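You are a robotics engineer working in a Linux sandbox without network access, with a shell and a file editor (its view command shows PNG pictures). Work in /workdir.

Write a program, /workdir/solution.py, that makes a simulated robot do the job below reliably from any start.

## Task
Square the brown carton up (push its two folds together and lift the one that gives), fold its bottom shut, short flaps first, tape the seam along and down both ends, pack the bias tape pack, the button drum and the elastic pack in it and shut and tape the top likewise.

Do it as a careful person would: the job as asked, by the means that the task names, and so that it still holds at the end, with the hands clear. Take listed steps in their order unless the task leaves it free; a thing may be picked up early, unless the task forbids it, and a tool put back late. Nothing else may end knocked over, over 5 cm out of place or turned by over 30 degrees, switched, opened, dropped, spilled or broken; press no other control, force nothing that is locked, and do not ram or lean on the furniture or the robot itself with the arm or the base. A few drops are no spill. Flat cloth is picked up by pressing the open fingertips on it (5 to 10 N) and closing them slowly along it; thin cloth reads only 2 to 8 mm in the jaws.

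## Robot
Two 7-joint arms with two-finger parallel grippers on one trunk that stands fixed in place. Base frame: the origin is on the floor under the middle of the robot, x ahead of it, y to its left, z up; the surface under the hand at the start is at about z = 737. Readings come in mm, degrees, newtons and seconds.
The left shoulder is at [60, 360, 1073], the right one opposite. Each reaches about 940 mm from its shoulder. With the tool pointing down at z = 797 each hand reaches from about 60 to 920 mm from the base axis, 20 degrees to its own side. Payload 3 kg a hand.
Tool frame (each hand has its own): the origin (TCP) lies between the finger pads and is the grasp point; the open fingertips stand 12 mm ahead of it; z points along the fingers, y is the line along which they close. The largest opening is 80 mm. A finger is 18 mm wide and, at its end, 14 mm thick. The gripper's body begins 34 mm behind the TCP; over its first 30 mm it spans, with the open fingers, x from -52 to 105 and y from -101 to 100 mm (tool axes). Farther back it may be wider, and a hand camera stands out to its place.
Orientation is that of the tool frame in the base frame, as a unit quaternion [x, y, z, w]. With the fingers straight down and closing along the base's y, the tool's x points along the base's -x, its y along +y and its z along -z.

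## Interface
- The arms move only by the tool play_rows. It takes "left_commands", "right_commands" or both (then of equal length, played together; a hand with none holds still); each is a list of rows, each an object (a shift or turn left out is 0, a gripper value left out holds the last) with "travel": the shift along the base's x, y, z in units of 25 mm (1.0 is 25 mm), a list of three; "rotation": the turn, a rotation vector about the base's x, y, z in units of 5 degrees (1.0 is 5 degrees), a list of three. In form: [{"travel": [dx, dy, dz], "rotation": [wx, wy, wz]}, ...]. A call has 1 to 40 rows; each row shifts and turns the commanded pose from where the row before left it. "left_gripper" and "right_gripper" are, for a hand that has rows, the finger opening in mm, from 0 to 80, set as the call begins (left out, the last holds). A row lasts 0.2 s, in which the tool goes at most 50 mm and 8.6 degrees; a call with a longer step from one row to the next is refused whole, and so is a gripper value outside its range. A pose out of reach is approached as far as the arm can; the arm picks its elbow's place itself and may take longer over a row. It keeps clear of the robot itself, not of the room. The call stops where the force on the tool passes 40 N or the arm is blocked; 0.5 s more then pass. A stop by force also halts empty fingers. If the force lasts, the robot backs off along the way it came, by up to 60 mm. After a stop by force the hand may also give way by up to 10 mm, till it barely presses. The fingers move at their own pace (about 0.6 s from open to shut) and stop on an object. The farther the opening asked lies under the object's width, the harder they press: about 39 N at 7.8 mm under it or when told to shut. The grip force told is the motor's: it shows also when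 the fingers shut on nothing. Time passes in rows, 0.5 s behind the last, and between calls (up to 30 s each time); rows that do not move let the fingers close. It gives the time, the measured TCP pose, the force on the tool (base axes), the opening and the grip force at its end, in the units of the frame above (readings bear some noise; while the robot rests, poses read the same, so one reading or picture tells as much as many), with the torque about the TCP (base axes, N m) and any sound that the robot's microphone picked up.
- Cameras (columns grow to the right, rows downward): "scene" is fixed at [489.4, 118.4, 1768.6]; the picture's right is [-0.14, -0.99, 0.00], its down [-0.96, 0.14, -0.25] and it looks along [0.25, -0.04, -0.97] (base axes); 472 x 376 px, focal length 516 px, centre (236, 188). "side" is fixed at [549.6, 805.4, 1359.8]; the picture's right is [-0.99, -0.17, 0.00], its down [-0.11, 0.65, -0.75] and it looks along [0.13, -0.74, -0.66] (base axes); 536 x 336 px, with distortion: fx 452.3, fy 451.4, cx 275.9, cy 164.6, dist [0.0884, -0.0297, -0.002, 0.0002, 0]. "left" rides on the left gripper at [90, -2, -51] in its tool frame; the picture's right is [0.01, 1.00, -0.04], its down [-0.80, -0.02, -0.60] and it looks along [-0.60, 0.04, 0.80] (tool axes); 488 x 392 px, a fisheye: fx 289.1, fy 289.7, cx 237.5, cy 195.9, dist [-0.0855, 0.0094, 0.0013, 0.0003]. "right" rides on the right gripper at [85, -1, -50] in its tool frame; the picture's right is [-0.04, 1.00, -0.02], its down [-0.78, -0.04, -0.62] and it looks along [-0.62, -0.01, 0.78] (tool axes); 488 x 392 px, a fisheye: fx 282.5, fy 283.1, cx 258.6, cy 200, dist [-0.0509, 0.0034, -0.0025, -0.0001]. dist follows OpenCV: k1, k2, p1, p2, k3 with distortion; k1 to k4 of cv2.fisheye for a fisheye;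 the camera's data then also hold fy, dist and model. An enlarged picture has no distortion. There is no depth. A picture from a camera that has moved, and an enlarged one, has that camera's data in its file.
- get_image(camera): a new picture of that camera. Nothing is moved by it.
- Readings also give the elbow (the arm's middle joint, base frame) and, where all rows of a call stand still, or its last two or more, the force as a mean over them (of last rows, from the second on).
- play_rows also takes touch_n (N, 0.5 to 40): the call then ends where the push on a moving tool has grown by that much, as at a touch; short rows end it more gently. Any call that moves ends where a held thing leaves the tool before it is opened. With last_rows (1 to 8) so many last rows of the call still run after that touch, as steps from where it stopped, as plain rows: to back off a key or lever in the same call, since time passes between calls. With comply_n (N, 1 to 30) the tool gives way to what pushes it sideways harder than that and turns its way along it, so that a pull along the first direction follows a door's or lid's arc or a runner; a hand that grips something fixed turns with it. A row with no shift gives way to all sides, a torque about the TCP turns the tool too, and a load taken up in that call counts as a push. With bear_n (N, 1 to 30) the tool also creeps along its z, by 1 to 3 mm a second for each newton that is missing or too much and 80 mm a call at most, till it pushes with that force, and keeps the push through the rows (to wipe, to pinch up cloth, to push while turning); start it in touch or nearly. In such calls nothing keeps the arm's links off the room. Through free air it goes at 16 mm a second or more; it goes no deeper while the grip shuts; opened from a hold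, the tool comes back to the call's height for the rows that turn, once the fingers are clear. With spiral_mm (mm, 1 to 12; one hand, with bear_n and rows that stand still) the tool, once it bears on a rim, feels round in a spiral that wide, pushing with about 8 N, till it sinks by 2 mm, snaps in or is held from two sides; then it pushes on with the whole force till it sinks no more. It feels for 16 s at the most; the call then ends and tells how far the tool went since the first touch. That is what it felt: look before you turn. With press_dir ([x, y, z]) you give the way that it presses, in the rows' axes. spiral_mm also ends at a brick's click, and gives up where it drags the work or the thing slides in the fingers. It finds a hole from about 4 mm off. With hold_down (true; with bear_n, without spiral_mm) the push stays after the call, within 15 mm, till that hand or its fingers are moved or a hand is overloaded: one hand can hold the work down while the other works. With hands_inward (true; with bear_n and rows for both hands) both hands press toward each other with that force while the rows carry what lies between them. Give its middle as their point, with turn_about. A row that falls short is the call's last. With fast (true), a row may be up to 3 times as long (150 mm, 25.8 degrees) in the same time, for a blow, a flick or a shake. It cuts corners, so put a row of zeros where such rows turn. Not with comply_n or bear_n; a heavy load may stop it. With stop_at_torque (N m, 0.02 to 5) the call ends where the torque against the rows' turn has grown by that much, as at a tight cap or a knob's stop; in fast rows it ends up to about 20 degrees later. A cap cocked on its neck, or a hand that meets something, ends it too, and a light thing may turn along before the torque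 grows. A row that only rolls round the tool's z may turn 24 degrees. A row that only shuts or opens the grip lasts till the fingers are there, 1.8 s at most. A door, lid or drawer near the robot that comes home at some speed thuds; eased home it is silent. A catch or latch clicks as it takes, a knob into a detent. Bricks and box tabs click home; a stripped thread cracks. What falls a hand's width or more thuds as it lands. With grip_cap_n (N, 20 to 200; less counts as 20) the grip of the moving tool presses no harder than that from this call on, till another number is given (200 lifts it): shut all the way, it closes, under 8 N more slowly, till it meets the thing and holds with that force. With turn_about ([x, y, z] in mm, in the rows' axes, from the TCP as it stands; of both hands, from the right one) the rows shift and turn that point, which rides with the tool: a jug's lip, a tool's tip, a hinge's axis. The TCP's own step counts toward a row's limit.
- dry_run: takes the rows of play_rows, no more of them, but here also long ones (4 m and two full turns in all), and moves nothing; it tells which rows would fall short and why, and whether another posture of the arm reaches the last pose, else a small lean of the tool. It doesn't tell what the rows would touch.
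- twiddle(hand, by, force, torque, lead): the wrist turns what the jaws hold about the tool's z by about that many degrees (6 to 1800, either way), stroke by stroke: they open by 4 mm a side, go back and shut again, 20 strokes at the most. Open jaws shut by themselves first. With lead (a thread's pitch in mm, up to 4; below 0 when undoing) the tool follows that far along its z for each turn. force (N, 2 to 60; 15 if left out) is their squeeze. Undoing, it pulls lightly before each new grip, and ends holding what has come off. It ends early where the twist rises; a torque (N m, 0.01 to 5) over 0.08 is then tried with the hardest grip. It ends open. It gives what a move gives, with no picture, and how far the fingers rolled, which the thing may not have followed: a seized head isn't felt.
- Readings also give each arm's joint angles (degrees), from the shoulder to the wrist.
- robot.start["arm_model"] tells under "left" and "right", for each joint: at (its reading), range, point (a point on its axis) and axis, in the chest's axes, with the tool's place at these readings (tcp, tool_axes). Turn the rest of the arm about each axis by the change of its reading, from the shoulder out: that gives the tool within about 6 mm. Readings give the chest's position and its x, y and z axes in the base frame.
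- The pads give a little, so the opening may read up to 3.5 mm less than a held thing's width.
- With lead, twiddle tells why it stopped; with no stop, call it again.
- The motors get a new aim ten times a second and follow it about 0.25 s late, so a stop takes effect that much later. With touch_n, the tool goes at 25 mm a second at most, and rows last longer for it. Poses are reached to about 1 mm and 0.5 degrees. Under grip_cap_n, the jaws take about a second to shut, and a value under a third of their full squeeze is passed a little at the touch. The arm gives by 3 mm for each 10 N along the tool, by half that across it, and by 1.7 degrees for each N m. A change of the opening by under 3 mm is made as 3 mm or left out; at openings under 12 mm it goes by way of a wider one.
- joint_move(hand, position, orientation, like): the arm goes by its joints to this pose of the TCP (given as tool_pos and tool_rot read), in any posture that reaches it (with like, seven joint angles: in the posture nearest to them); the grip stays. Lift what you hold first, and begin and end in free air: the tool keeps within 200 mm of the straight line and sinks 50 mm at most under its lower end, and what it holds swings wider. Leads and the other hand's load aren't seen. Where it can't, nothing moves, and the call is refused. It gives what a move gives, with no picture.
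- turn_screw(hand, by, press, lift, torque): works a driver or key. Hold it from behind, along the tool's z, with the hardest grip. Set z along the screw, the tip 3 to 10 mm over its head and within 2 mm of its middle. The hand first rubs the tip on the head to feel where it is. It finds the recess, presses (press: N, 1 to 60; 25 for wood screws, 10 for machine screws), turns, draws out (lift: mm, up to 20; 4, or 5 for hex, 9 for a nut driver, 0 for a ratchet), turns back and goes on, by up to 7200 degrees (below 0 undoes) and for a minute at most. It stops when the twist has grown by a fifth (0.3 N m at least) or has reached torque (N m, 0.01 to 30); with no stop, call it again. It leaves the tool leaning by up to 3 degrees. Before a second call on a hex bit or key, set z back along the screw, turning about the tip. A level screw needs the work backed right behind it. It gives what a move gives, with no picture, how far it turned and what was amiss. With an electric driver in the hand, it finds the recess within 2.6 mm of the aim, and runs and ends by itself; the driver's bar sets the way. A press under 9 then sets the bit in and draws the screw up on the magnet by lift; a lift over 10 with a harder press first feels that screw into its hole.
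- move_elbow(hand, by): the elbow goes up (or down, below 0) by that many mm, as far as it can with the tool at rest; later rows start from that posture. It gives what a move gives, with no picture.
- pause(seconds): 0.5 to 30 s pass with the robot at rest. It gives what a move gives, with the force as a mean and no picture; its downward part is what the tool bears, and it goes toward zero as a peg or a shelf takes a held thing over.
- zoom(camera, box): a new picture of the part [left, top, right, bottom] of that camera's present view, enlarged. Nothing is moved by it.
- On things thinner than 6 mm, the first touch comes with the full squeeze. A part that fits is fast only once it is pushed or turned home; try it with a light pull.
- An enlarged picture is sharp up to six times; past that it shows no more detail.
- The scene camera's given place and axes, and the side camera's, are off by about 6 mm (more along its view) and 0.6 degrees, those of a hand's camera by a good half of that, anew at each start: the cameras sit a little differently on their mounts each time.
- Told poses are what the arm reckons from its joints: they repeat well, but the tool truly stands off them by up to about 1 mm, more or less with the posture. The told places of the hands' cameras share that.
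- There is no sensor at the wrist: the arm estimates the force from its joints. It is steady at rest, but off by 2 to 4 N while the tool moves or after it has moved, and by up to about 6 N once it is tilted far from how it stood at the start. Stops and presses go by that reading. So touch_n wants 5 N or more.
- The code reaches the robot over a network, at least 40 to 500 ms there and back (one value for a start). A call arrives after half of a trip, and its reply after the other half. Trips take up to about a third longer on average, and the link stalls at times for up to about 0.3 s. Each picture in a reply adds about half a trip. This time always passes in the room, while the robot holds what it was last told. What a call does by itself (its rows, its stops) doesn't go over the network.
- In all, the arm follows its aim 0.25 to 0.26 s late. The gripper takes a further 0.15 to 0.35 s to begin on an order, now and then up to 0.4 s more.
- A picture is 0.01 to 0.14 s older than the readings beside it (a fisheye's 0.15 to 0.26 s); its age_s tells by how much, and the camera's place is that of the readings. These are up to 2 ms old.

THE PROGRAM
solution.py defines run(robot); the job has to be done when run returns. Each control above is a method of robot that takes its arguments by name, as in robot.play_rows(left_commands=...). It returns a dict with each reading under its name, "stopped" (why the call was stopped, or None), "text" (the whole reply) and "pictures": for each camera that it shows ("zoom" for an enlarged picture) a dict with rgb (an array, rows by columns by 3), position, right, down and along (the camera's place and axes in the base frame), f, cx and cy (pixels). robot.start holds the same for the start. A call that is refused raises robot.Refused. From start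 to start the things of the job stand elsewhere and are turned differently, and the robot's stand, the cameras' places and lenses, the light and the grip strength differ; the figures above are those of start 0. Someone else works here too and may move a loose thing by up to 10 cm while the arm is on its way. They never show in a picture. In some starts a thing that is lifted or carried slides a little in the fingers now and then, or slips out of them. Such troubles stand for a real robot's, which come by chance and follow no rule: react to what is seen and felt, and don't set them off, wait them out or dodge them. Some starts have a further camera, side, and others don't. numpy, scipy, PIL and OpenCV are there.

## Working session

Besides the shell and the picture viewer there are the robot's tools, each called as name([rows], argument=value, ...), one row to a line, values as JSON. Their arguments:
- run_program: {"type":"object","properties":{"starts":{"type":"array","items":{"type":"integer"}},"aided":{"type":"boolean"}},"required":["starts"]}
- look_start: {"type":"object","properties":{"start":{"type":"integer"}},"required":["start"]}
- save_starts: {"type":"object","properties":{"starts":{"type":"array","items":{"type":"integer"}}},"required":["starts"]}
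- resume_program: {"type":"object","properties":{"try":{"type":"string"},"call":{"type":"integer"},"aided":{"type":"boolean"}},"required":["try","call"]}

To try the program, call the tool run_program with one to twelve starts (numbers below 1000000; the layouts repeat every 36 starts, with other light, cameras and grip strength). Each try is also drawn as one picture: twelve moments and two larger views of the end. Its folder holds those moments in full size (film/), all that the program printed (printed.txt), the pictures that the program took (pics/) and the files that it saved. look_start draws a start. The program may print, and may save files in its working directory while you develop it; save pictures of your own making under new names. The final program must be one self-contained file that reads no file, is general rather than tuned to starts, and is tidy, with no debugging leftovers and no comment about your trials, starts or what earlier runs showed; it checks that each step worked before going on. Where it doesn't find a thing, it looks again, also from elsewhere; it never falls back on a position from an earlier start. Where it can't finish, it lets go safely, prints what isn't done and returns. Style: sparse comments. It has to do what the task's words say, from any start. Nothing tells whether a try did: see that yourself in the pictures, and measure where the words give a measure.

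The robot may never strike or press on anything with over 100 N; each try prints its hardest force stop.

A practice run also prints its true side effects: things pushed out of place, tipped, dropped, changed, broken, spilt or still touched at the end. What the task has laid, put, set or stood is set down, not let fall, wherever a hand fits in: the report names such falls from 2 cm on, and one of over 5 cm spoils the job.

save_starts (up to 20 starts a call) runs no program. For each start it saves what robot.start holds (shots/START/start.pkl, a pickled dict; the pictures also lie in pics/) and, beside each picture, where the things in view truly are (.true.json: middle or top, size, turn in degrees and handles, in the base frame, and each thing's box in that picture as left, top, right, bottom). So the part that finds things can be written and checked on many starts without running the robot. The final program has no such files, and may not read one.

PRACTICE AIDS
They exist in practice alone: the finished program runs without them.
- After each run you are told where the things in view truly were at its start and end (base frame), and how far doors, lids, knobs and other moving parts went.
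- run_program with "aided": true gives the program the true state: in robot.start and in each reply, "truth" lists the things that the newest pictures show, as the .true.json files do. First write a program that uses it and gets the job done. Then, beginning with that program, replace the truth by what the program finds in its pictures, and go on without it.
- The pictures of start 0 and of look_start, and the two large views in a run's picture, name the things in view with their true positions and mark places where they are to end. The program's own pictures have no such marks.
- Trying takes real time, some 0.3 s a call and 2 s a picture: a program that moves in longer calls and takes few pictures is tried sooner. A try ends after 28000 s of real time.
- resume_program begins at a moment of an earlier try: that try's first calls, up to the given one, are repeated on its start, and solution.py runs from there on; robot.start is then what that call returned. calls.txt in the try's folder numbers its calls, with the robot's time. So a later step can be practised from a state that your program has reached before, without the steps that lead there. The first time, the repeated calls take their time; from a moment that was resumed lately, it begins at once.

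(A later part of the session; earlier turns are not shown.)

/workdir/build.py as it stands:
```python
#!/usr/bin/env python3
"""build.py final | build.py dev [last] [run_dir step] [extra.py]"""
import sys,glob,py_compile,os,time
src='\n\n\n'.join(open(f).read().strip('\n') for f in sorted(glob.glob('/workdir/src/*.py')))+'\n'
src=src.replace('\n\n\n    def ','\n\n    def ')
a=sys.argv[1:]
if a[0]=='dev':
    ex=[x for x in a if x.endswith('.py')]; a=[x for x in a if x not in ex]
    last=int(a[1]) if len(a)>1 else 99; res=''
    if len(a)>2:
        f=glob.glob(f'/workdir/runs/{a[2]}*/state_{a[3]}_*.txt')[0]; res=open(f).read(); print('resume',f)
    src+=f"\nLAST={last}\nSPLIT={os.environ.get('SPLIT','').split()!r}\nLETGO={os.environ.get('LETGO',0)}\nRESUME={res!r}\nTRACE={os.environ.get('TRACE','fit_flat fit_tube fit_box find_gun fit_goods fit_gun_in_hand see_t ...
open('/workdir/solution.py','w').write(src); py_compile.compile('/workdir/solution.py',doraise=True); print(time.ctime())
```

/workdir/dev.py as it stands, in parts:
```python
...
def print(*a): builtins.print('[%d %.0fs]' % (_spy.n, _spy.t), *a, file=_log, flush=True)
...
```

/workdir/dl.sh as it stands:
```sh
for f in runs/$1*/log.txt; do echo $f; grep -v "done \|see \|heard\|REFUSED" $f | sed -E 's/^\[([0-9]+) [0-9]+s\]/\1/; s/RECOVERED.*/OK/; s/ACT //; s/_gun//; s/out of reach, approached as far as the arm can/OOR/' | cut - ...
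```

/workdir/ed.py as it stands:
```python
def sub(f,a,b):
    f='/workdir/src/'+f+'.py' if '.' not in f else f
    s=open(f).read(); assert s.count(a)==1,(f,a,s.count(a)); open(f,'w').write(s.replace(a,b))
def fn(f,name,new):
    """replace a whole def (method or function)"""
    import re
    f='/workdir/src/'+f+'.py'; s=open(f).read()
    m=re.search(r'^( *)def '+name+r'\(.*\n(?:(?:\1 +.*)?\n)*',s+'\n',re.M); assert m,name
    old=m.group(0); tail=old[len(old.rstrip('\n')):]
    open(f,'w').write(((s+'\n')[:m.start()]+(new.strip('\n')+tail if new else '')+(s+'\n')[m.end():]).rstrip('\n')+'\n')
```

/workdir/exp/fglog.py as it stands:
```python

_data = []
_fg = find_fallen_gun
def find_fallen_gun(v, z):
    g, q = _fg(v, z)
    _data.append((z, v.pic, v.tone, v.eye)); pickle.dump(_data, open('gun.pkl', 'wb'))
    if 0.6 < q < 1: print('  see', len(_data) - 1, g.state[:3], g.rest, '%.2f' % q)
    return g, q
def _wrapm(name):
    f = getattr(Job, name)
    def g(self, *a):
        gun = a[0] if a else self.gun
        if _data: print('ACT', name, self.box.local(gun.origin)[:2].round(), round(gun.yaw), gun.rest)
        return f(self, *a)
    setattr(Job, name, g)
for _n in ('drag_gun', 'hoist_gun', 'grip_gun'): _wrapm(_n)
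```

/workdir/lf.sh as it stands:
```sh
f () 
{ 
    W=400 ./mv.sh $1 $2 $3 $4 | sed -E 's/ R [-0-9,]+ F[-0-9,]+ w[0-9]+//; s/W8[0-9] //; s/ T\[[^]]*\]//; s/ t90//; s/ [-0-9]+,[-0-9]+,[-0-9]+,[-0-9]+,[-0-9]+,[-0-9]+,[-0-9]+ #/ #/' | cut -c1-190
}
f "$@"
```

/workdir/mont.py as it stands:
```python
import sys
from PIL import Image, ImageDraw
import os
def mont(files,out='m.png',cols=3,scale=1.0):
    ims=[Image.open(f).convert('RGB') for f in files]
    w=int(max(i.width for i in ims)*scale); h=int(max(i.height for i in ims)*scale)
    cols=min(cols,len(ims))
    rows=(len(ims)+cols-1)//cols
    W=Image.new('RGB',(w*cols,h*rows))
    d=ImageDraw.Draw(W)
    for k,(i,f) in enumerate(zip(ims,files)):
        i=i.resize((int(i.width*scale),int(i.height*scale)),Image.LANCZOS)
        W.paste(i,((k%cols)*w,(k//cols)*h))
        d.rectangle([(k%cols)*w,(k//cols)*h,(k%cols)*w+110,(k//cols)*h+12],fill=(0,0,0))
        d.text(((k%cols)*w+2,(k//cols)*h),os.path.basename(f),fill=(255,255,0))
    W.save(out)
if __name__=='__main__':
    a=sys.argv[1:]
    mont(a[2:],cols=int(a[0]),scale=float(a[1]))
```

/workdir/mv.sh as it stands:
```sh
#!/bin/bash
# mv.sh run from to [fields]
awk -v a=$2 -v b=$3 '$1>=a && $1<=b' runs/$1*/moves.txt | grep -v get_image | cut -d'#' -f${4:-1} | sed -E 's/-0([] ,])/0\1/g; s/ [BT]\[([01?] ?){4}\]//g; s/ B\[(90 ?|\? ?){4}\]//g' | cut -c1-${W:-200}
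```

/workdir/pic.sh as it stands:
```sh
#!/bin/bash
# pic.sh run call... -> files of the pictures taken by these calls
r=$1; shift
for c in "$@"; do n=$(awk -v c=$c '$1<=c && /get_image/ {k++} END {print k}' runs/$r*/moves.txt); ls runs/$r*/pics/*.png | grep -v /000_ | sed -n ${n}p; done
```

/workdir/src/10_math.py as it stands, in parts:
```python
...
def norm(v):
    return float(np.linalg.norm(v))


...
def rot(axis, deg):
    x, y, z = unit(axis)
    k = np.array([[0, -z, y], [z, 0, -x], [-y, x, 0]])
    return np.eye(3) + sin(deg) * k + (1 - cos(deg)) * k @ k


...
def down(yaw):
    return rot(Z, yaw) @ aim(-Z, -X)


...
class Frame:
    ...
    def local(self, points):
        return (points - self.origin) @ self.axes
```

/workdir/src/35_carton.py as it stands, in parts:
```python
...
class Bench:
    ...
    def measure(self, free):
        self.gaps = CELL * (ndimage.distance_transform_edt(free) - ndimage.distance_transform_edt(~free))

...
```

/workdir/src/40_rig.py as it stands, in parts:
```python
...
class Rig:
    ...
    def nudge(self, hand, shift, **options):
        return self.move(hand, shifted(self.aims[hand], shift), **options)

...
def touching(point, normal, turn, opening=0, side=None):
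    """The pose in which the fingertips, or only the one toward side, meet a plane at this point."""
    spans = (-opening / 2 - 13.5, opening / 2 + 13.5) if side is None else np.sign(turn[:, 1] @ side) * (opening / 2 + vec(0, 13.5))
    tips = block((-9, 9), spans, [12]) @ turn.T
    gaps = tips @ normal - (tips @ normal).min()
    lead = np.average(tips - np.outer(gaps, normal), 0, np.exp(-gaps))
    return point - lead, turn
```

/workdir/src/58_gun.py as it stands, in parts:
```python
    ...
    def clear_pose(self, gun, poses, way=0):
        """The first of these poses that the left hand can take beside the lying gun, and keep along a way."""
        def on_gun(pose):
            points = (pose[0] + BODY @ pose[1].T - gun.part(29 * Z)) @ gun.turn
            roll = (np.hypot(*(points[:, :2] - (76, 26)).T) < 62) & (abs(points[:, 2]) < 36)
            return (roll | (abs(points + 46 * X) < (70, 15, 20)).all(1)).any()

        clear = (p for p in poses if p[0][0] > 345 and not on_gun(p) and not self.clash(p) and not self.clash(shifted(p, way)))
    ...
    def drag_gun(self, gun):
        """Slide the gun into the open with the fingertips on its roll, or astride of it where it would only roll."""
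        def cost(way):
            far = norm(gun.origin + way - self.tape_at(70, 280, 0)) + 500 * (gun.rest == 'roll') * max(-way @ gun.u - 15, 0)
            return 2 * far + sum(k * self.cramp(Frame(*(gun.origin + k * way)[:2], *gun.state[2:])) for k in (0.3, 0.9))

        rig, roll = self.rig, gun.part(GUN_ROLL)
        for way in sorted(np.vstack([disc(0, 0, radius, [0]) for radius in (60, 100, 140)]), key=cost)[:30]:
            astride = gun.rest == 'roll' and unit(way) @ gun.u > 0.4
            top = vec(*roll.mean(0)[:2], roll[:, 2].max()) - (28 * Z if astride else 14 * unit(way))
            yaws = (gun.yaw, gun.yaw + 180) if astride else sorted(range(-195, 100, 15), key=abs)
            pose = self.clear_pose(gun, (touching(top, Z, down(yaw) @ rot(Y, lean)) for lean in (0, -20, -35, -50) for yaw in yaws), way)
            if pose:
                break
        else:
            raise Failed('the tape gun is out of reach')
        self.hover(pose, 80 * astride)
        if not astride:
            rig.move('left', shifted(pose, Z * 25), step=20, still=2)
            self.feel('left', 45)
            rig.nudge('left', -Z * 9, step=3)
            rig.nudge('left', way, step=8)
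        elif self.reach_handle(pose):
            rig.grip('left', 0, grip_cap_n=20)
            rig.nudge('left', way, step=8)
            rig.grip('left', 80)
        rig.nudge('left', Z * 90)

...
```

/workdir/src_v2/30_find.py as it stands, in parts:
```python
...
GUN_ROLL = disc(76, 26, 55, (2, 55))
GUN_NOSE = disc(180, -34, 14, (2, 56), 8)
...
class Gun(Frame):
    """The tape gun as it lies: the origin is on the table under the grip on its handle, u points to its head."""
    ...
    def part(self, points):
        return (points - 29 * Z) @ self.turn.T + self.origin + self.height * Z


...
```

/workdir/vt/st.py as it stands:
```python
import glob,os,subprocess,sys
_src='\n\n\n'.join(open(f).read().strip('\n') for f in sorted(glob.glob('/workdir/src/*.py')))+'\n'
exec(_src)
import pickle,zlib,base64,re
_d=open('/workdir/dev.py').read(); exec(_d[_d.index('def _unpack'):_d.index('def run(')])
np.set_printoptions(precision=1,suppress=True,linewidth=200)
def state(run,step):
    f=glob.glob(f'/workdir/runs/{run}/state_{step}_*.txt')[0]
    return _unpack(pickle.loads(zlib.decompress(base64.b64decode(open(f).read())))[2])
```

run_program(starts=[91,98], aided=true)

```text
start 91: the program ran to its end; ended at 759 s after 358 calls; force stops 0; side effects: post carton back bottom is still touched; post carton front bottom is still touched; tape gun is still touched; picture: runs/098_start91/film.png
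truly, at the start (base frame, mm): bias tape pack middle [678.0, -198.0, 769.0], turned -152.0 degrees; brown carton inside top [623.0, 252.0, 820.0], turned -118.0 degrees; button drum middle [616.0, -156.0, 770.0], turned 163.0 degrees; elastic pack middle [713.0, -125.0, 767.0], turned 1.0 degrees; brown carton right wall middle [575.0, 68.0, 746.0], turned to 2.0 degrees (shut 90.0, open 0.0); brown carton right bottom flap middle [500.0, 108.0, 746.0], turned to -0.0 degrees (shut 90.0, open 0.0); brown carton back wall middle [592.0, 99.0, 753.0], turned to 178.0 degrees (shut 90.0, open 0.0); order board middle [667.0, -172.0, 747.0], turned -85.0 degrees; brown carton back bottom flap middle [513.0, 141.0, 753.0], turned to 0.0 degrees (shut 90.0, open 0.0); brown carton back top flap middle [670.0, 57.0, 753.0], turned to 0.0 degrees (shut 90.0, open 0.0); brown carton left bottom flap middle [604.0, 302.0, 750.0], turned to 0.0 degrees (shut 90.0, open 0.0); brown carton left wall middle [679.0, 262.0, 750.0], turned to 2.0 degrees (shut 90.0, open 0.0); brown carton front bottom flap middle [584.0, 273.0, 743.0], turned to 0.0 degrees (shut 90.0, open 0.0); brown carton left top flap middle [754.0, 222.0, 750.0], turned to 0.0 degrees (shut 90.0, open 0.0); brown carton front top flap middle [741.0, 189.0, 743.0], turned to 0.0 degrees (shut 90.0, open 0.0); red tape gun middle [686.0, 508.0, 771.0], turned 2.0 degrees
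truly, at the end (base frame, mm): brown carton middle [573.0, 30.0, 868.0], turned 13.0 degrees; bias tape pack middle [678.0, -198.0, 769.0], turned -152.0 degrees; brown carton inside top [555.0, 105.0, 913.0], turned 13.0 degrees; button drum middle [616.0, -156.0, 770.0], turned 163.0 degrees; elastic pack middle [713.0, -125.0, 767.0], turned 1.0 degrees; brown carton right bottom flap middle [629.0, 124.0, 915.0], turned to 90.0 degrees (shut 90.0, open 0.0); brown carton back bottom flap middle [552.0, 144.0, 919.0], turned to 90.3 degrees (shut 90.0, open 0.0); red tape gun middle [521.0, 370.0, 870.0], turned 13.0 degrees; brown carton front bottom flap middle [564.0, 67.0, 919.0], turned to 90.3 degrees (shut 90.0, open 0.0); brown carton right wall middle [667.0, 131.0, 868.0], turned to 87.5 degrees (shut 90.0, open 0.0); brown carton back wall middle [543.0, 181.0, 868.0], turned to 92.5 degrees (shut 90.0, open 0.0); brown carton left bottom flap middle [486.0, 87.0, 915.0], turned to 90.0 degrees (shut 90.0, open 0.0); brown carton right top flap middle [666.0, 131.0, 783.0], turned to 1.4 degrees (shut 90.0, open 0.0); brown carton left wall middle [449.0, 80.0, 868.0], turned to 87.5 degrees (shut 90.0, open 0.0); brown carton back top flap middle [543.0, 180.0, 779.0], turned to 1.0 degrees (shut 90.0, open 0.0); brown carton front top flap middle [572.0, 30.0, 779.0], turned to 0.5 degrees (shut 90.0, open 0.0)
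truly, parts that move: brown carton right wall turns from 90 (shut) to 0 (open) degrees: 2 at the start, 2 to 91.5 on the way, 87.5 at the end; brown carton right bottom flap turns from 90 (shut) to 0 (open) degrees: -0 at the start, -0 to 90.4 on the way, 90 at the end; brown carton back wall turns from 90 (shut) to 0 (open) degrees: 178 at the start, 88.5 to 178 on the way, 92.5 at the end; brown carton back bottom flap turns from 90 (shut) to 0 (open) degrees: 0 at the start, -0.1 to 90.3 on the way, 90.3 at the end; brown carton back top flap turns from 90 (shut) to 0 (open) degrees: 0 at the start, -0.6 to 3.9 on the way, 1 at the end; brown carton left bottom flap turns from 90 (shut) to 0 (open) degrees: 0 at the start, 0 to 99.7 on the way, 90 at the end; brown carton left wall turns from 90 (shut) to 0 (open) degrees: 2 at the start, 2 to 91.5 on the way, 87.5 at the end; brown carton front bottom flap turns from 90 (shut) to 0 (open) degrees: 0 at the start, -0.4 to 90.3 on the way, 90.3 at the end

start 98: the program ran to its end; ended at 536 s after 251 calls; force stops 2, the hardest at 40 N; side effects: post carton back bottom is still touched; post carton front bottom is still touched; picture: runs/098_start98/film.png
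truly, at the start (base frame, mm): bias tape pack middle [776.0, -222.0, 764.0], turned -158.0 degrees; brown carton inside top [719.0, 208.0, 818.0], turned 148.0 degrees; button drum middle [717.0, -164.0, 766.0], turned -81.0 degrees; elastic pack middle [832.0, -153.0, 763.0], turned 172.0 degrees; brown carton back wall middle [569.0, 250.0, 750.0], turned to 178.0 degrees (shut 90.0, open 0.0); brown carton back top flap middle [522.0, 175.0, 750.0], turned to 0.0 degrees (shut 90.0, open 0.0); brown carton right top flap middle [494.0, 196.0, 744.0], turned to -0.0 degrees (shut 90.0, open 0.0); brown carton back bottom flap middle [616.0, 325.0, 750.0], turned to 0.0 degrees (shut 90.0, open 0.0); brown carton front top flap middle [649.0, 95.0, 741.0], turned to 0.0 degrees (shut 90.0, open 0.0); brown carton left wall middle [726.0, 152.0, 748.0], turned to 2.0 degrees (shut 90.0, open 0.0); brown carton left top flap middle [681.0, 80.0, 748.0], turned to 0.0 degrees (shut 90.0, open 0.0); brown carton front bottom flap middle [743.0, 246.0, 741.0], turned to 0.0 degrees (shut 90.0, open 0.0); brown carton left bottom flap middle [771.0, 224.0, 748.0], turned to 0.0 degrees (shut 90.0, open 0.0); order board middle [778.0, -189.0, 745.0], turned -91.0 degrees; red tape gun middle [760.0, 450.0, 768.0], turned 12.0 degrees
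truly, at the end (base frame, mm): brown carton middle [574.0, 29.0, 866.0], turned 14.0 degrees; bias tape pack middle [776.0, -222.0, 764.0], turned -158.0 degrees; brown carton inside top [555.0, 104.0, 910.0], turned 14.0 degrees; button drum middle [717.0, -164.0, 766.0], turned -81.0 degrees; elastic pack middle [832.0, -153.0, 763.0], turned 172.0 degrees; brown carton right bottom flap middle [629.0, 125.0, 913.0], turned to 90.0 degrees (shut 90.0, open 0.0); brown carton back bottom flap middle [551.0, 143.0, 916.0], turned to 90.3 degrees (shut 90.0, open 0.0); brown carton front bottom flap middle [565.0, 66.0, 916.0], turned to 90.3 degrees (shut 90.0, open 0.0); brown carton back wall middle [542.0, 180.0, 866.0], turned to 92.5 degrees (shut 90.0, open 0.0); red tape gun middle [542.0, 228.0, 789.0], turned 27.0 degrees; brown carton right wall middle [666.0, 133.0, 866.0], turned to 87.5 degrees (shut 90.0, open 0.0); brown carton left bottom flap middle [487.0, 85.0, 913.0], turned to 90.0 degrees (shut 90.0, open 0.0); brown carton back top flap middle [542.0, 180.0, 777.0], turned to 0.1 degrees (shut 90.0, open 0.0); brown carton right top flap middle [666.0, 132.0, 781.0], turned to 0.3 degrees (shut 90.0, open 0.0); brown carton left wall middle [450.0, 77.0, 866.0], turned to 87.5 degrees (shut 90.0, open 0.0); brown carton front top flap middle [574.0, 30.0, 777.0], turned to 0.9 degrees (shut 90.0, open 0.0)
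truly, parts that move: brown carton back wall turns from 90 (shut) to 0 (open) degrees: 178 at the start, 89.2 to 178 on the way, 92.5 at the end; brown carton back top flap turns from 90 (shut) to 0 (open) degrees: 0 at the start, -1.2 to 3.4 on the way, 0.1 at the end; brown carton right top flap turns from 90 (shut) to 0 (open) degrees: -0 at the start, -0.1 to 0.3 on the way, 0.3 at the end; brown carton back bottom flap turns from 90 (shut) to 0 (open) degrees: 0 at the start, -1 to 90.3 on the way, 90.3 at the end; brown carton front top flap turns from 90 (shut) to 0 (open) degrees: 0 at the start, -2.5 to 4.1 on the way, 0.9 at the end; brown carton left wall turns from 90 (shut) to 0 (open) degrees: 2 at the start, 2 to 90.9 on the way, 87.5 at the end; brown carton left top flap turns from 90 (shut) to 0 (open) degrees: 0 at the start, 0 to 0 on the way, 0 at the end; brown carton front bottom flap turns from 90 (shut) to 0 (open) degrees: 0 at the start, -0.2 to 90.3 on the way, 90.3 at the end
```

```bash
cd /workdir && bash dl.sh 098
```

```text
runs/098_start91/log.txt
113 DROP at 2.33;123 drag [-25. 120.] 19 roll;135 drag [-33. 268.] 16 roll;147 hoist [ 70. 275.] 16 roll;155 >> lay left hand OOR: row 1;171 grip [ 66. 234.] -41 plate;177 OK
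184 DROP at 2.58;194 drag [-40. 127.] 13 roll;206 drag [-46. 270.] 13 roll;218 hoist [ 53. 276.] 13 roll;226 >> lay left hand OOR: row 1;242 grip [ 63. 233.] -36 plate;248 OK
255 DROP at 2.70;265 drag [-36. 124.] 14 roll;277 drag [-43. 264.] 14 roll;289 hoist [ 58. 271.] 14 roll;297 >> lay left hand OOR: row 1;313 grip [ 60. 229.] -40 plate;319 OK
326 DROP at 1.80;336 drag [ 13. 125.] 14 plate;352 grip [ -3. 263.] 13 plate;358 OK
358 END real 1142 s;
runs/098_start98/log.txt
122 DROP at 2.98;132 drag [-14. 133.] 29 roll;144 drag [-14. 132.] 30 roll;156 drag [-13. 130.] 32 roll;168 drag [-24. 144.] 23 roll;180 hoist [-30. 274.] 26 roll;203 grip [ 62. 229.] -40 plate;209 OK
216 DROP at 2.91;226 drag [-42. 158.] 26 roll;233 >> drag stopped in row 5 (left hand): the force on the tool passed its limit at 40 N ;234 STOPPED stopped in row 5 (left hand): the force on the tool passed its limit at 40 N (the readings are from after the stop); t;243 drag [-42. 158.] 26 roll;250 >> drag stopped in row 5 (left hand): the force on the tool passed its limit at 40 N ;251 STOPPED stopped in row 5 (left hand): the force on the tool passed its limit at 40 N (the readings are from after the stop); t;251 END real 756 s;
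```

```bash
cd /workdir && for r in "134 140" "228 235"; do bash lf.sh 098_start98 $r 1,2,3 | sed -E 's/ (W90 )?B\[[^]]*\]//; s/\| [^#]*//; s/ box [^ ]* y[0-9]*//; s/stopped in.*limit at//' | cut -c1-130; done; grep -h "STOPPED" runs/098_start98/log.txt | cut -c90-260 | head -1; python3 mont.py 3 0.8 $(./pic.sh 098_start98 226) runs/098_start98/film/10*.png
```

```text
134 hover L 582,249,992 F-1,1,1 w0  # 13,1,-5,133,28,42,-87 # tape 538,247,789 y29 t90 
135 drag_gun L 582,249,886 F-1,0,1 w0  # 13,13,-2,134,39,30,-98 # tape 538,247,789 y29 t90 
136 feel L 583,249,873 F-1,1,4 w0 stopped in row 10 (left hand): touch # 12,15,-2,134,41,29,-100 # tape 538,247,789 y30 t90 
137 feel L 581,249,872 F0,1,2 w0  # 12,15,-2,134,41,29,-100 # tape 538,247,789 y30 t90 
138 drag_gun L 584,249,872 F-1,0,16 w0  # 12,15,-1,134,42,28,-101 # tape 539,248,790 y30 t90 
139 drag_gun L 499,362,863 F2,0,1 w0  # 3,6,-5,148,45,29,-117 # tape 539,247,789 y31 t90 
140 drag_gun L 500,362,953 F-1,0,0 w0  # 2,-8,-6,148,30,40,-103 # tape 539,247,789 y31 t90 
228 hover L 582,231,990 F0,-1,1 w0  # 8,4,6,126,-1,50,-31 # tape 542,228,789 y27 t90 
229 drag_gun L 581,231,884 F0,0,-1 w0  # 8,15,6,130,-3,36,-29 # tape 542,228,789 y27 t90 
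230 feel L 581,230,884 F0,0,2 w0 stopped in row 3 (left hand): touch # 8,15,6,130,-2,36,-30 # tape 542,228,789 y27 t90 
231 feel L 582,231,884 F0,-1,0 w0  # 8,15,6,130,-3,36,-29 # tape 542,228,789 y27 t90 
232 drag_gun L 582,230,883 F-4,-1,15 w0  # 7,15,7,130,-1,36,-31 # tape 542,228,789 y27 t90 
233 drag_gun L 575,253,879 F0,-3,-1 w5  40 N  # 6,14,6,132,0,35,-33 # tape 542,228,7
234 drag_gun L 574,253,880 F-1,-3,-1 w0  # 6,14,6,132,0,35,-33 # tape 542,228,789 y27 t90 
235 give_up_gun L 574,253,880 F-1,-3,-1 w62  # 6,14,6,132,0,35,-33 # tape 542,228,789 y27 t90 
t 40 N (the readings are from after the stop); the commanded pose is now the measured one ['fetch_gun', 'free_gun', 'g', 'drag_gun', 'nudge', 'move', '_split', 'go', 'afte
```

View /workdir/m.png

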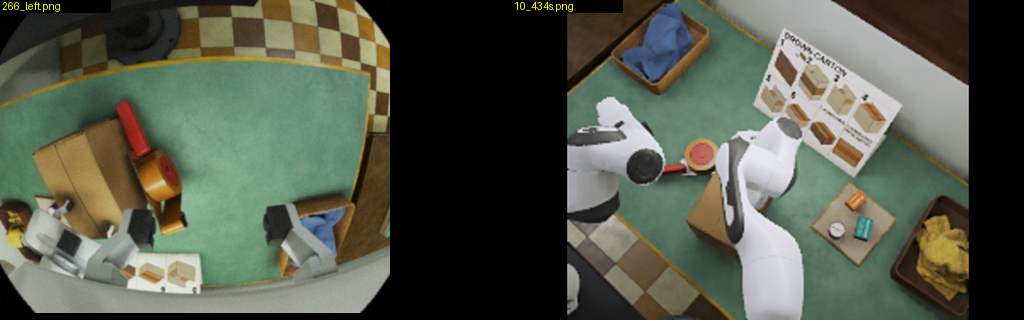

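```bash
cd /workdir && cat > e1.py <<'E'
from ed import *
sub('58_gun',"""            roll = (np.hypot(*(points[:, :2] - (76, 26)).T) < 62) & (abs(points[:, 2]) < 36)
            return (roll | (abs(points + 46 * X) < (70, 15, 20)).all(1)).any()
""","""            roll, roller = (np.linalg.norm((points - part.mean(0))[:, :2], axis=1) for part in (GUN_ROLL, GUN_NOSE))
            head = ((roll < 62) | (roller < 32)) & (abs(points[:, 2]) < 40)
            return (head | (abs(points + 46 * X) < (70, 15, 20)).all(1)).any()
""")
sub('58_gun',"""            pose = self.clear_pose(gun, (touching(top, Z, down(yaw) @ rot(Y, lean)) for lean in (0, -20, -35, -50) for yaw in yaws), way)
""","""            turns = (rot(gun.v, back) @ down(yaw) @ rot(Y, lean) for lean in (0, -20, -35, -50) for back in (0, -20) for yaw in yaws)
            pose = self.clear_pose(gun, (touching(top, Z, turn) for turn in turns), way)
""")
sub('58_gun',"rig.nudge('left', -Z * 9, step=3)","rig.nudge('left', -Z * 7, step=3)")
E
PYTHONPATH=$PYTHONPATH:. python3 e1.py && cat > vt/dg.py <<'E'
from st import *
import time
j=state('098_start98',6); j.bench.measure(j.bench.free.astype(bool))
class Stop(Exception): pass
def hover(pose,o): raise Stop(pose,o)
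j.hover=hover
for u,v,yaw,rest in ((-14,133,29,'roll'),(-42,130,26,'roll'),(-54,138,16,'roll'),(-47,106,12,'roll'),(-33,268,16,'roll'),(13,125,14,'plate'),(100,120,14,'roller'),(60,150,190,'hub'),(60,200,100,'roll')):
    g=Gun(*j.box(u,v,0)[:2],yaw,j.table,rest); t=time.time()
    try: j.drag_gun(g)
    except Stop as e: (p,r),o=e.args; print(u,v,yaw,rest,j.box.local(p),'z',r[:,2]@j.box.axes,'x',r[:,0]@j.box.axes,o,'%.1fs'%(time.time()-t))
    except Failed as e: print(u,v,yaw,rest,e,'%.1fs'%(time.time()-t))
E
PYTHONPATH=$PYTHONPATH:vt python3 vt/dg.py;  TRACE=none ./build.py dev 6 exp/fglog.py exp/drop.py
```

```text
-14 133 29 roll [ 73.5 147.2 -47.3] z [ 0.6 -0.6 -0.5] x [-0.1  0.6 -0.8] 0 0.0s
-42 130 26 roll [ 42.  139.5 -47.4] z [ 0.6 -0.6 -0.5] x [-0.1  0.6 -0.8] 0 0.0s
-54 138 16 roll [ 34.2 127.8 -46.5] z [ 0.4 -0.5 -0.7] x [-0.   0.8 -0.6] 0 0.0s
-47 106 12 roll [ 54.4 101.4 -46.8] z [ 0.2 -0.8 -0.6] x [ 0.3  0.6 -0.7] 0 0.4s
-33 268 16 roll [ 51.6 269.  -78.8] z [ 0.3  0.  -0.9] x [-0.9 -0.  -0.3] 80 0.0s
13 125 14 plate [  90.2  131.4 -103.6] z [ 0.  -0.3 -0.9] x [-0.   0.9 -0.3] 0 0.0s
100 120 14 roller [168.6 105.7 -47.3] z [ 0.  0. -1.] x [0.7 0.7 0. ] 0 0.0s
60 150 190 hub [ -16.9  168.9 -100.5] z [ 0.  0. -1.] x [-0.5  0.9  0. ] 0 0.0s
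60 200 100 roll [ 52.3 288.4 -48.8] z [ 0.   0.3 -0.9] x [-1.   0.2  0.1] 0 0.8s
Tue Jan  5 00:19:19 2027
```

run_program(starts=[98], aided=true)

```text
start 98: the program ran to its end; ended at 639 s after 299 calls; force stops 0; side effects: post carton back bottom is still touched; post carton front bottom is still touched; picture: runs/099_start98/film.png
truly, at the start (base frame, mm): bias tape pack middle [776.0, -222.0, 764.0], turned -158.0 degrees; brown carton inside top [719.0, 208.0, 818.0], turned 148.0 degrees; button drum middle [717.0, -164.0, 766.0], turned -81.0 degrees; elastic pack middle [832.0, -153.0, 763.0], turned 172.0 degrees; brown carton back wall middle [569.0, 250.0, 750.0], turned to 178.0 degrees (shut 90.0, open 0.0); brown carton back top flap middle [522.0, 175.0, 750.0], turned to 0.0 degrees (shut 90.0, open 0.0); brown carton right top flap middle [494.0, 196.0, 744.0], turned to -0.0 degrees (shut 90.0, open 0.0); brown carton back bottom flap middle [616.0, 325.0, 750.0], turned to 0.0 degrees (shut 90.0, open 0.0); brown carton front top flap middle [649.0, 95.0, 741.0], turned to 0.0 degrees (shut 90.0, open 0.0); brown carton left wall middle [726.0, 152.0, 748.0], turned to 2.0 degrees (shut 90.0, open 0.0); brown carton left top flap middle [681.0, 80.0, 748.0], turned to 0.0 degrees (shut 90.0, open 0.0); brown carton front bottom flap middle [743.0, 246.0, 741.0], turned to 0.0 degrees (shut 90.0, open 0.0); brown carton left bottom flap middle [771.0, 224.0, 748.0], turned to 0.0 degrees (shut 90.0, open 0.0); order board middle [778.0, -189.0, 745.0], turned -91.0 degrees; red tape gun middle [760.0, 450.0, 768.0], turned 12.0 degrees
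truly, at the end (base frame, mm): brown carton middle [573.0, 29.0, 866.0], turned 14.0 degrees; bias tape pack middle [776.0, -222.0, 764.0], turned -158.0 degrees; brown carton inside top [554.0, 103.0, 910.0], turned 14.0 degrees; button drum middle [717.0, -164.0, 766.0], turned -81.0 degrees; elastic pack middle [832.0, -153.0, 763.0], turned 172.0 degrees; brown carton right bottom flap middle [628.0, 123.0, 913.0], turned to 90.0 degrees (shut 90.0, open 0.0); brown carton back bottom flap middle [551.0, 142.0, 916.0], turned to 90.3 degrees (shut 90.0, open 0.0); brown carton front bottom flap middle [563.0, 66.0, 916.0], turned to 90.3 degrees (shut 90.0, open 0.0); brown carton right wall middle [666.0, 131.0, 866.0], turned to 87.5 degrees (shut 90.0, open 0.0); brown carton back wall middle [542.0, 179.0, 866.0], turned to 92.5 degrees (shut 90.0, open 0.0); brown carton left bottom flap middle [486.0, 85.0, 913.0], turned to 90.0 degrees (shut 90.0, open 0.0); brown carton right top flap middle [665.0, 131.0, 781.0], turned to 1.4 degrees (shut 90.0, open 0.0); brown carton left wall middle [449.0, 77.0, 866.0], turned to 87.5 degrees (shut 90.0, open 0.0); brown carton back top flap middle [542.0, 179.0, 777.0], turned to 1.1 degrees (shut 90.0, open 0.0); brown carton front top flap middle [573.0, 29.0, 777.0], turned to -0.1 degrees (shut 90.0, open 0.0); red tape gun middle [535.0, 244.0, 789.0], turned 19.0 degrees
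truly, parts that move: brown carton back wall turns from 90 (shut) to 0 (open) degrees: 178 at the start, 89.3 to 178 on the way, 92.5 at the end; brown carton back top flap turns from 90 (shut) to 0 (open) degrees: 0 at the start, -1.2 to 3.2 on the way, 1.1 at the end; brown carton right top flap turns from 90 (shut) to 0 (open) degrees: -0 at the start, -0.1 to 1.4 on the way, 1.4 at the end; brown carton back bottom flap turns from 90 (shut) to 0 (open) degrees: 0 at the start, 0 to 90.3 on the way, 90.3 at the end; brown carton front top flap turns from 90 (shut) to 0 (open) degrees: 0 at the start, -2.3 to 3.4 on the way, -0.1 at the end; brown carton left wall turns from 90 (shut) to 0 (open) degrees: 2 at the start, 2 to 90.7 on the way, 87.5 at the end; brown carton left top flap turns from 90 (shut) to 0 (open) degrees: 0 at the start, 0 to 0 on the way, 0 at the end; brown carton front bottom flap turns from 90 (shut) to 0 (open) degrees: 0 at the start, 0 to 90.3 on the way, 90.3 at the end
```

```bash
cd /workdir && bash dl.sh 099
```

```text
runs/099_start98/log.txt
132 DROP at 2.38;142 drag [-36. 133.] 17 roll;154 drag [-41. 275.] 18 roll;166 hoist [ 59. 284.] 18 roll;174 >> lay left hand OOR: row 1;190 grip [ 68. 234.] -39 plate;196 OK
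203 DROP at 2.30;213 drag [-37. 133.] 15 roll;225 drag [-43. 274.] 16 roll;237 hoist [ 59. 279.] 17 roll;245 >> lay left hand OOR: row 1;261 grip [ 65. 230.] -42 plate;267 OK
274 DROP at 2.37;284 drag [-20. 139.] 19 roll;287 >> drag left hand OOR: row 1 (row 1: joint 6 at its end (1 is at the shoulder); short by 13.0 mm and 0.0 degrees);287 STOPPED a pose is out of reach ['fetch', 'free_gun', 'g', 'drag_gun', 'move', '_split', 'go'];296 drag [-20. 138.] 19 roll;299 >> drag left hand OOR: row 1 (row 1: joint 6 at its end (1 is at the shoulder); short by 14.0 mm and 0.0 degrees);299 STOPPED a pose is out of reach ['fetch', 'free_gun', 'g', 'drag_gun', 'move', '_split', 'go'];299 END real 1021 s;
```

```bash
cd /workdir && wc -l src/* && cat src/58_gun.py
```

```text
  110 src/10_math.py
   90 src/20_view.py
  172 src/30_find.py
   90 src/35_carton.py
  163 src/40_rig.py
  275 src/50_job.py
  164 src/55_fold.py
  172 src/58_gun.py
  142 src/60_tape.py
  154 src/65_pack.py
   11 src/90_run.py
 1543 total
    def gun_grasp(self, gun):
        """The pose on the gun's handle, leaning sideways where a neighbour asks for it."""
        left, right = (self.bench.room(gun.place(patch(-20, 0, v, v + 20))).min() < 6 for v in (85, -105))
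        return gun(0, 0, 33), rot(gun.u, 7 * left - 7 * right) @ rot(gun.v, -18) @ down(gun.yaw)

    def clash(self, pose):
        """How far a hand would reach into the carton, the table or what stands on it."""
        points = pose[0] + BODY @ pose[1].T
        height = points[:, 2] - self.table
        return max(*self.in_carton(points), *np.minimum(6 - self.bench.room(points), 80 - height), *(6 - height))

    def clear_pose(self, gun, poses, way=0):
        """The first of these poses that the left hand can take beside the lying gun, and keep along a way."""
        def on_gun(pose):
            points = (pose[0] + BODY @ pose[1].T - gun.part(29 * Z)) @ gun.turn
            roll, roller = (np.linalg.norm((points - part.mean(0))[:, :2], axis=1) for part in (GUN_ROLL, GUN_NOSE))
            head = ((roll < 62) | (roller < 32)) & (abs(points[:, 2]) < 40)
            return (head | (abs(points + 46 * X) < (70, 15, 20)).all(1)).any()

        clear = (p for p in poses if p[0][0] > 345 and not on_gun(p) and not self.clash(p) and not self.clash(shifted(p, way)))
        return next((p for p in clear if all(self.rig.arms['left'].posture(shifted(p, Z * up))[1] > 7 for up in (0, 100))), None)

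    def cramp(self, gun):
        """How little room there is for the gun and a hand on it at this place."""
        points = gun.place(GUN_ROOM)
        overhang = max(110 - self.bench.inset(gun(60, 0, 0)), 0)
        return self.bench.crowding(points, 10) + 10 * norm(self.in_carton(points))**2 + 50 * overhang**2

    def look_for_gun(self):
        rig, fits = self.rig, []
        self.lift_hands(380, ['left'])
        for x, y, yaw in ((450, 250, 0), (630, 280, 0), (380, 190, -30), (520, 430, -30)):
            rig.swing('left', (vec(x, self.tape_at.origin[1] + y, self.table + 380), down(yaw) @ rot(Y, 18)))
            for camera in ('left', 'scene'):
                fits.append(find_fallen_gun(rig.look(camera), self.table))
                if fits[-1][1] > 1:
                    return fits[-1][0]
        gun, quality = max(fits, key=lambda f: f[1])
        if quality < 0.65:
            raise Failed('the tape gun is not in sight')
        return gun

    def fetch_gun(self):
        rig = self.rig
        self.bench.measure(self.bench.free)
        for _ in range(7):
            gun, self.gun = self.gun or self.look_for_gun(), None
            pose = self.gun_grasp(gun)
            if self.gun_home and (gun.rest != 'plate' or self.intrusion(pose) or rig.arms['left'].posture(pose)[1] < 0):
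                self.free_gun(gun)
                continue
            self.hover(pose, 56)
            self.gun = find_gun(rig.look('left'), self.table)
            if self.gun and norm(gun.origin - self.gun.origin) < 20 and self.grip_gun():
                return
        raise Failed('the tape gun could not be picked up')

    def hover(self, pose, opening):
        self.veer('left', self.raised(pose, self.rig.aims['left'][0][2] - self.table), opening=opening)
        self.rig.move('left', shifted(pose, Z * 130))

    def reach_handle(self, pose):
        self.rig.move('left', shifted(pose, Z * 45), step=25, still=1)
        return not self.rig.move('left', pose, step=5, touch_n=12) or self.rig.pose('left')[0][2] < pose[0][2] + 5

    def grip_gun(self):
        rig, pose = self.rig, self.gun_grasp(self.gun)
        if self.reach_handle(pose):
            rig.grip('left', 30)
            rig.nudge('left', self.gun.u * 18, step=4)
            if 17 < rig.grip('left', 0, grip_cap_n=200) < 27:
                self.gun_home, self.hold = self.gun_home or self.gun, (vec(12, 0, 33), rot(Y, -17) @ down(0))
            else:
                rig.grip('left', 56)
        rig.move('left', shifted(pose, Z * 100), step=20)
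        return self.hold is not None

    def free_gun(self, gun):
        """Hoist a gun that lies badly, or drag it into the open where its handle cannot be taken."""
        pose = self.clear_pose(gun, ((gun.part(vec(-78, 0, 29)) + 3 * Z, rot(gun.u, cant) @ rot(gun.v, lean) @ down(gun.yaw + side))
                                     for cant in (0, 10, -10) for lean in (-20, 0, 20) for side in (0, 180)))
        if not (pose and self.hoist_gun(gun, pose)):
            self.drag_gun(gun)

    def drag_gun(self, gun):
        """Slide the gun into the open with the fingertips on its roll, or astride of it where it would only roll."""
        def cost(way):
            far = norm(gun.origin + way - self.tape_at(70, 280, 0)) + 500 * (gun.rest == 'roll') * max(-way @ gun.u - 15, 0)
            return 2 * far + sum(k * self.cramp(Frame(*(gun.origin + k * way)[:2], *gun.state[2:])) for k in (0.3, 0.9))

        rig, roll = self.rig, gun.part(GUN_ROLL)
        for way in sorted(np.vstack([disc(0, 0, radius, [0]) for radius in (60, 100, 140)]), key=cost)[:30]:
            astride = gun.rest == 'roll' and unit(way) @ gun.u > 0.4
            top = vec(*roll.mean(0)[:2], roll[:, 2].max()) - (28 * Z if astride else 14 * unit(way))
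            yaws = (gun.yaw, gun.yaw + 180) if astride else sorted(range(-195, 100, 15), key=abs)
            turns = (rot(gun.v, back) @ down(yaw) @ rot(Y, lean) for lean in (0, -20, -35, -50) for back in (0, -20) for yaw in yaws)
            pose = self.clear_pose(gun, (touching(top, Z, turn) for turn in turns), way)
            if pose:
                break
        else:
            raise Failed('the tape gun is out of reach')
        self.hover(pose, 80 * astride)
        if not astride:
            rig.move('left', shifted(pose, Z * 25), step=20, still=2)
            self.feel('left', 45)
            rig.nudge('left', -Z * 7, step=3)
            rig.nudge('left', way, step=8)
        elif self.reach_handle(pose):
            rig.grip('left', 0, grip_cap_n=20)
            rig.nudge('left', way, step=8)
            rig.grip('left', 80)
        rig.nudge('left', Z * 90)

    def hoist_gun(self, gun, pose):
        """Lift the gun by the end of its handle, so that it hangs, and lay it down the right way up; tells whether it came."""
        rig = self.rig
        self.hover(pose, 62)
        caught = self.reach_handle(pose) and rig.grip('left', 0, grip_cap_n=20) > 15
        if caught:
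            self.hold = vec(-78, 0, 29), gun.turn.T @ pose[1]
            rig.move('left', shifted(pose, gun.u * 30 + Z * 120), rig.reachable('left', shifted(pose, gun.u * 110 + Z * 290)), step=20)
        self.give_up_gun()
        return caught

    def lay_gun(self, across):
        """Lower the hanging gun onto its head and draw it out flat; across is the jaws' line in the gun's axes."""
        rig, box = self.rig, self.box
        side, tilt = 180 * (across[1] + across[2] < 0), 45 * (abs(across[2]) > 0.7)

        def arc(spot, angle):
            turn = rot(spot.u, tilt * (angle == 0)) @ rot(spot.v, -0.35 * angle) @ down(spot.yaw + side)
            return spot(185 - 275 * cos(angle), 0, 33 + tilt / 2 * cos(angle) + 270 * sin(angle)), turn

        spots = [Frame(*s, self.table) for s in block(range(540, 661, 30), box.origin[1] + np.arange(200, 441, 20), (-15, 0, 15, 30))]
        spot = min(spots, key=lambda s: self.cramp(s) + 50 * self.clash(arc(s, 0))**2 + norm((s.origin - self.tape_at(90, 255, 0))[:2]))
        rig.raise_elbow('left')
        pos, turn = self.raised(rig.aims['left'], 380)
        turn = aim(turn[:, 2], np.cross(turn[:, 1] * (1, 1, 0), turn[:, 2]))
        aside = pos + box.v * max(220 - box.local(pos)[1], 0), aim(-Z, np.cross(Z, turn[:, 1]))
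        rig.move('left', *(rig.reachable('left', pose) for pose in ((pos, turn), aside)), step=18, turn=6)
        self.veer('left', self.raised(arc(spot, 85), 380), step=25, turn=6)
        rig.move('left', *(arc(spot, angle) for angle in (85, 60, 40, 20, 1, 0)), step=12, turn=5, grip_cap_n=20)
        rig.grip('left', 50)
        rig.nudge('left', -45 * rig.aims['left'][1][:, 2], step=15)

    def check_hold(self):
        """The end of the handle has to lie under the hand's camera."""
        maps = self.rig.look('left').maps
        if np.maximum(maps['red'], maps['dark'] > 0.99)[:30].mean() < 0.2:
            raise Slipped('the tape gun has slid in the fingers')

    def over_gun_home(self, height):
        return shifted(self.gun_grasp(self.gun_home), self.gun_home.u * 12 + Z * height)

    def return_gun(self):
        rig = self.rig
        rig.move('left', self.over_gun_home(100), self.over_gun_home(25), step=25, turn=6, still=1)
        rig.move('left', self.over_gun_home(-4), step=3, touch_n=9)
        if rig.width('left') < 15:
            raise Slipped('the hand is empty')
        rig.grip('left', 56)
        self.gun, self.hold = self.gun_home, None
        self.lift_hands(hands=['left'])

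    def give_up_gun(self):
        """Lay the gun down in the open if it is still in the fingers, and go clear."""
        self.gun = None
        if self.hold and self.rig.grip('left', 0) > 15:
            self.lay_gun(self.hold[1][:, 1])
        self.hold = None
        self.rig.grip('left', 62)
        self.lift_hands(380, ['left'])
```

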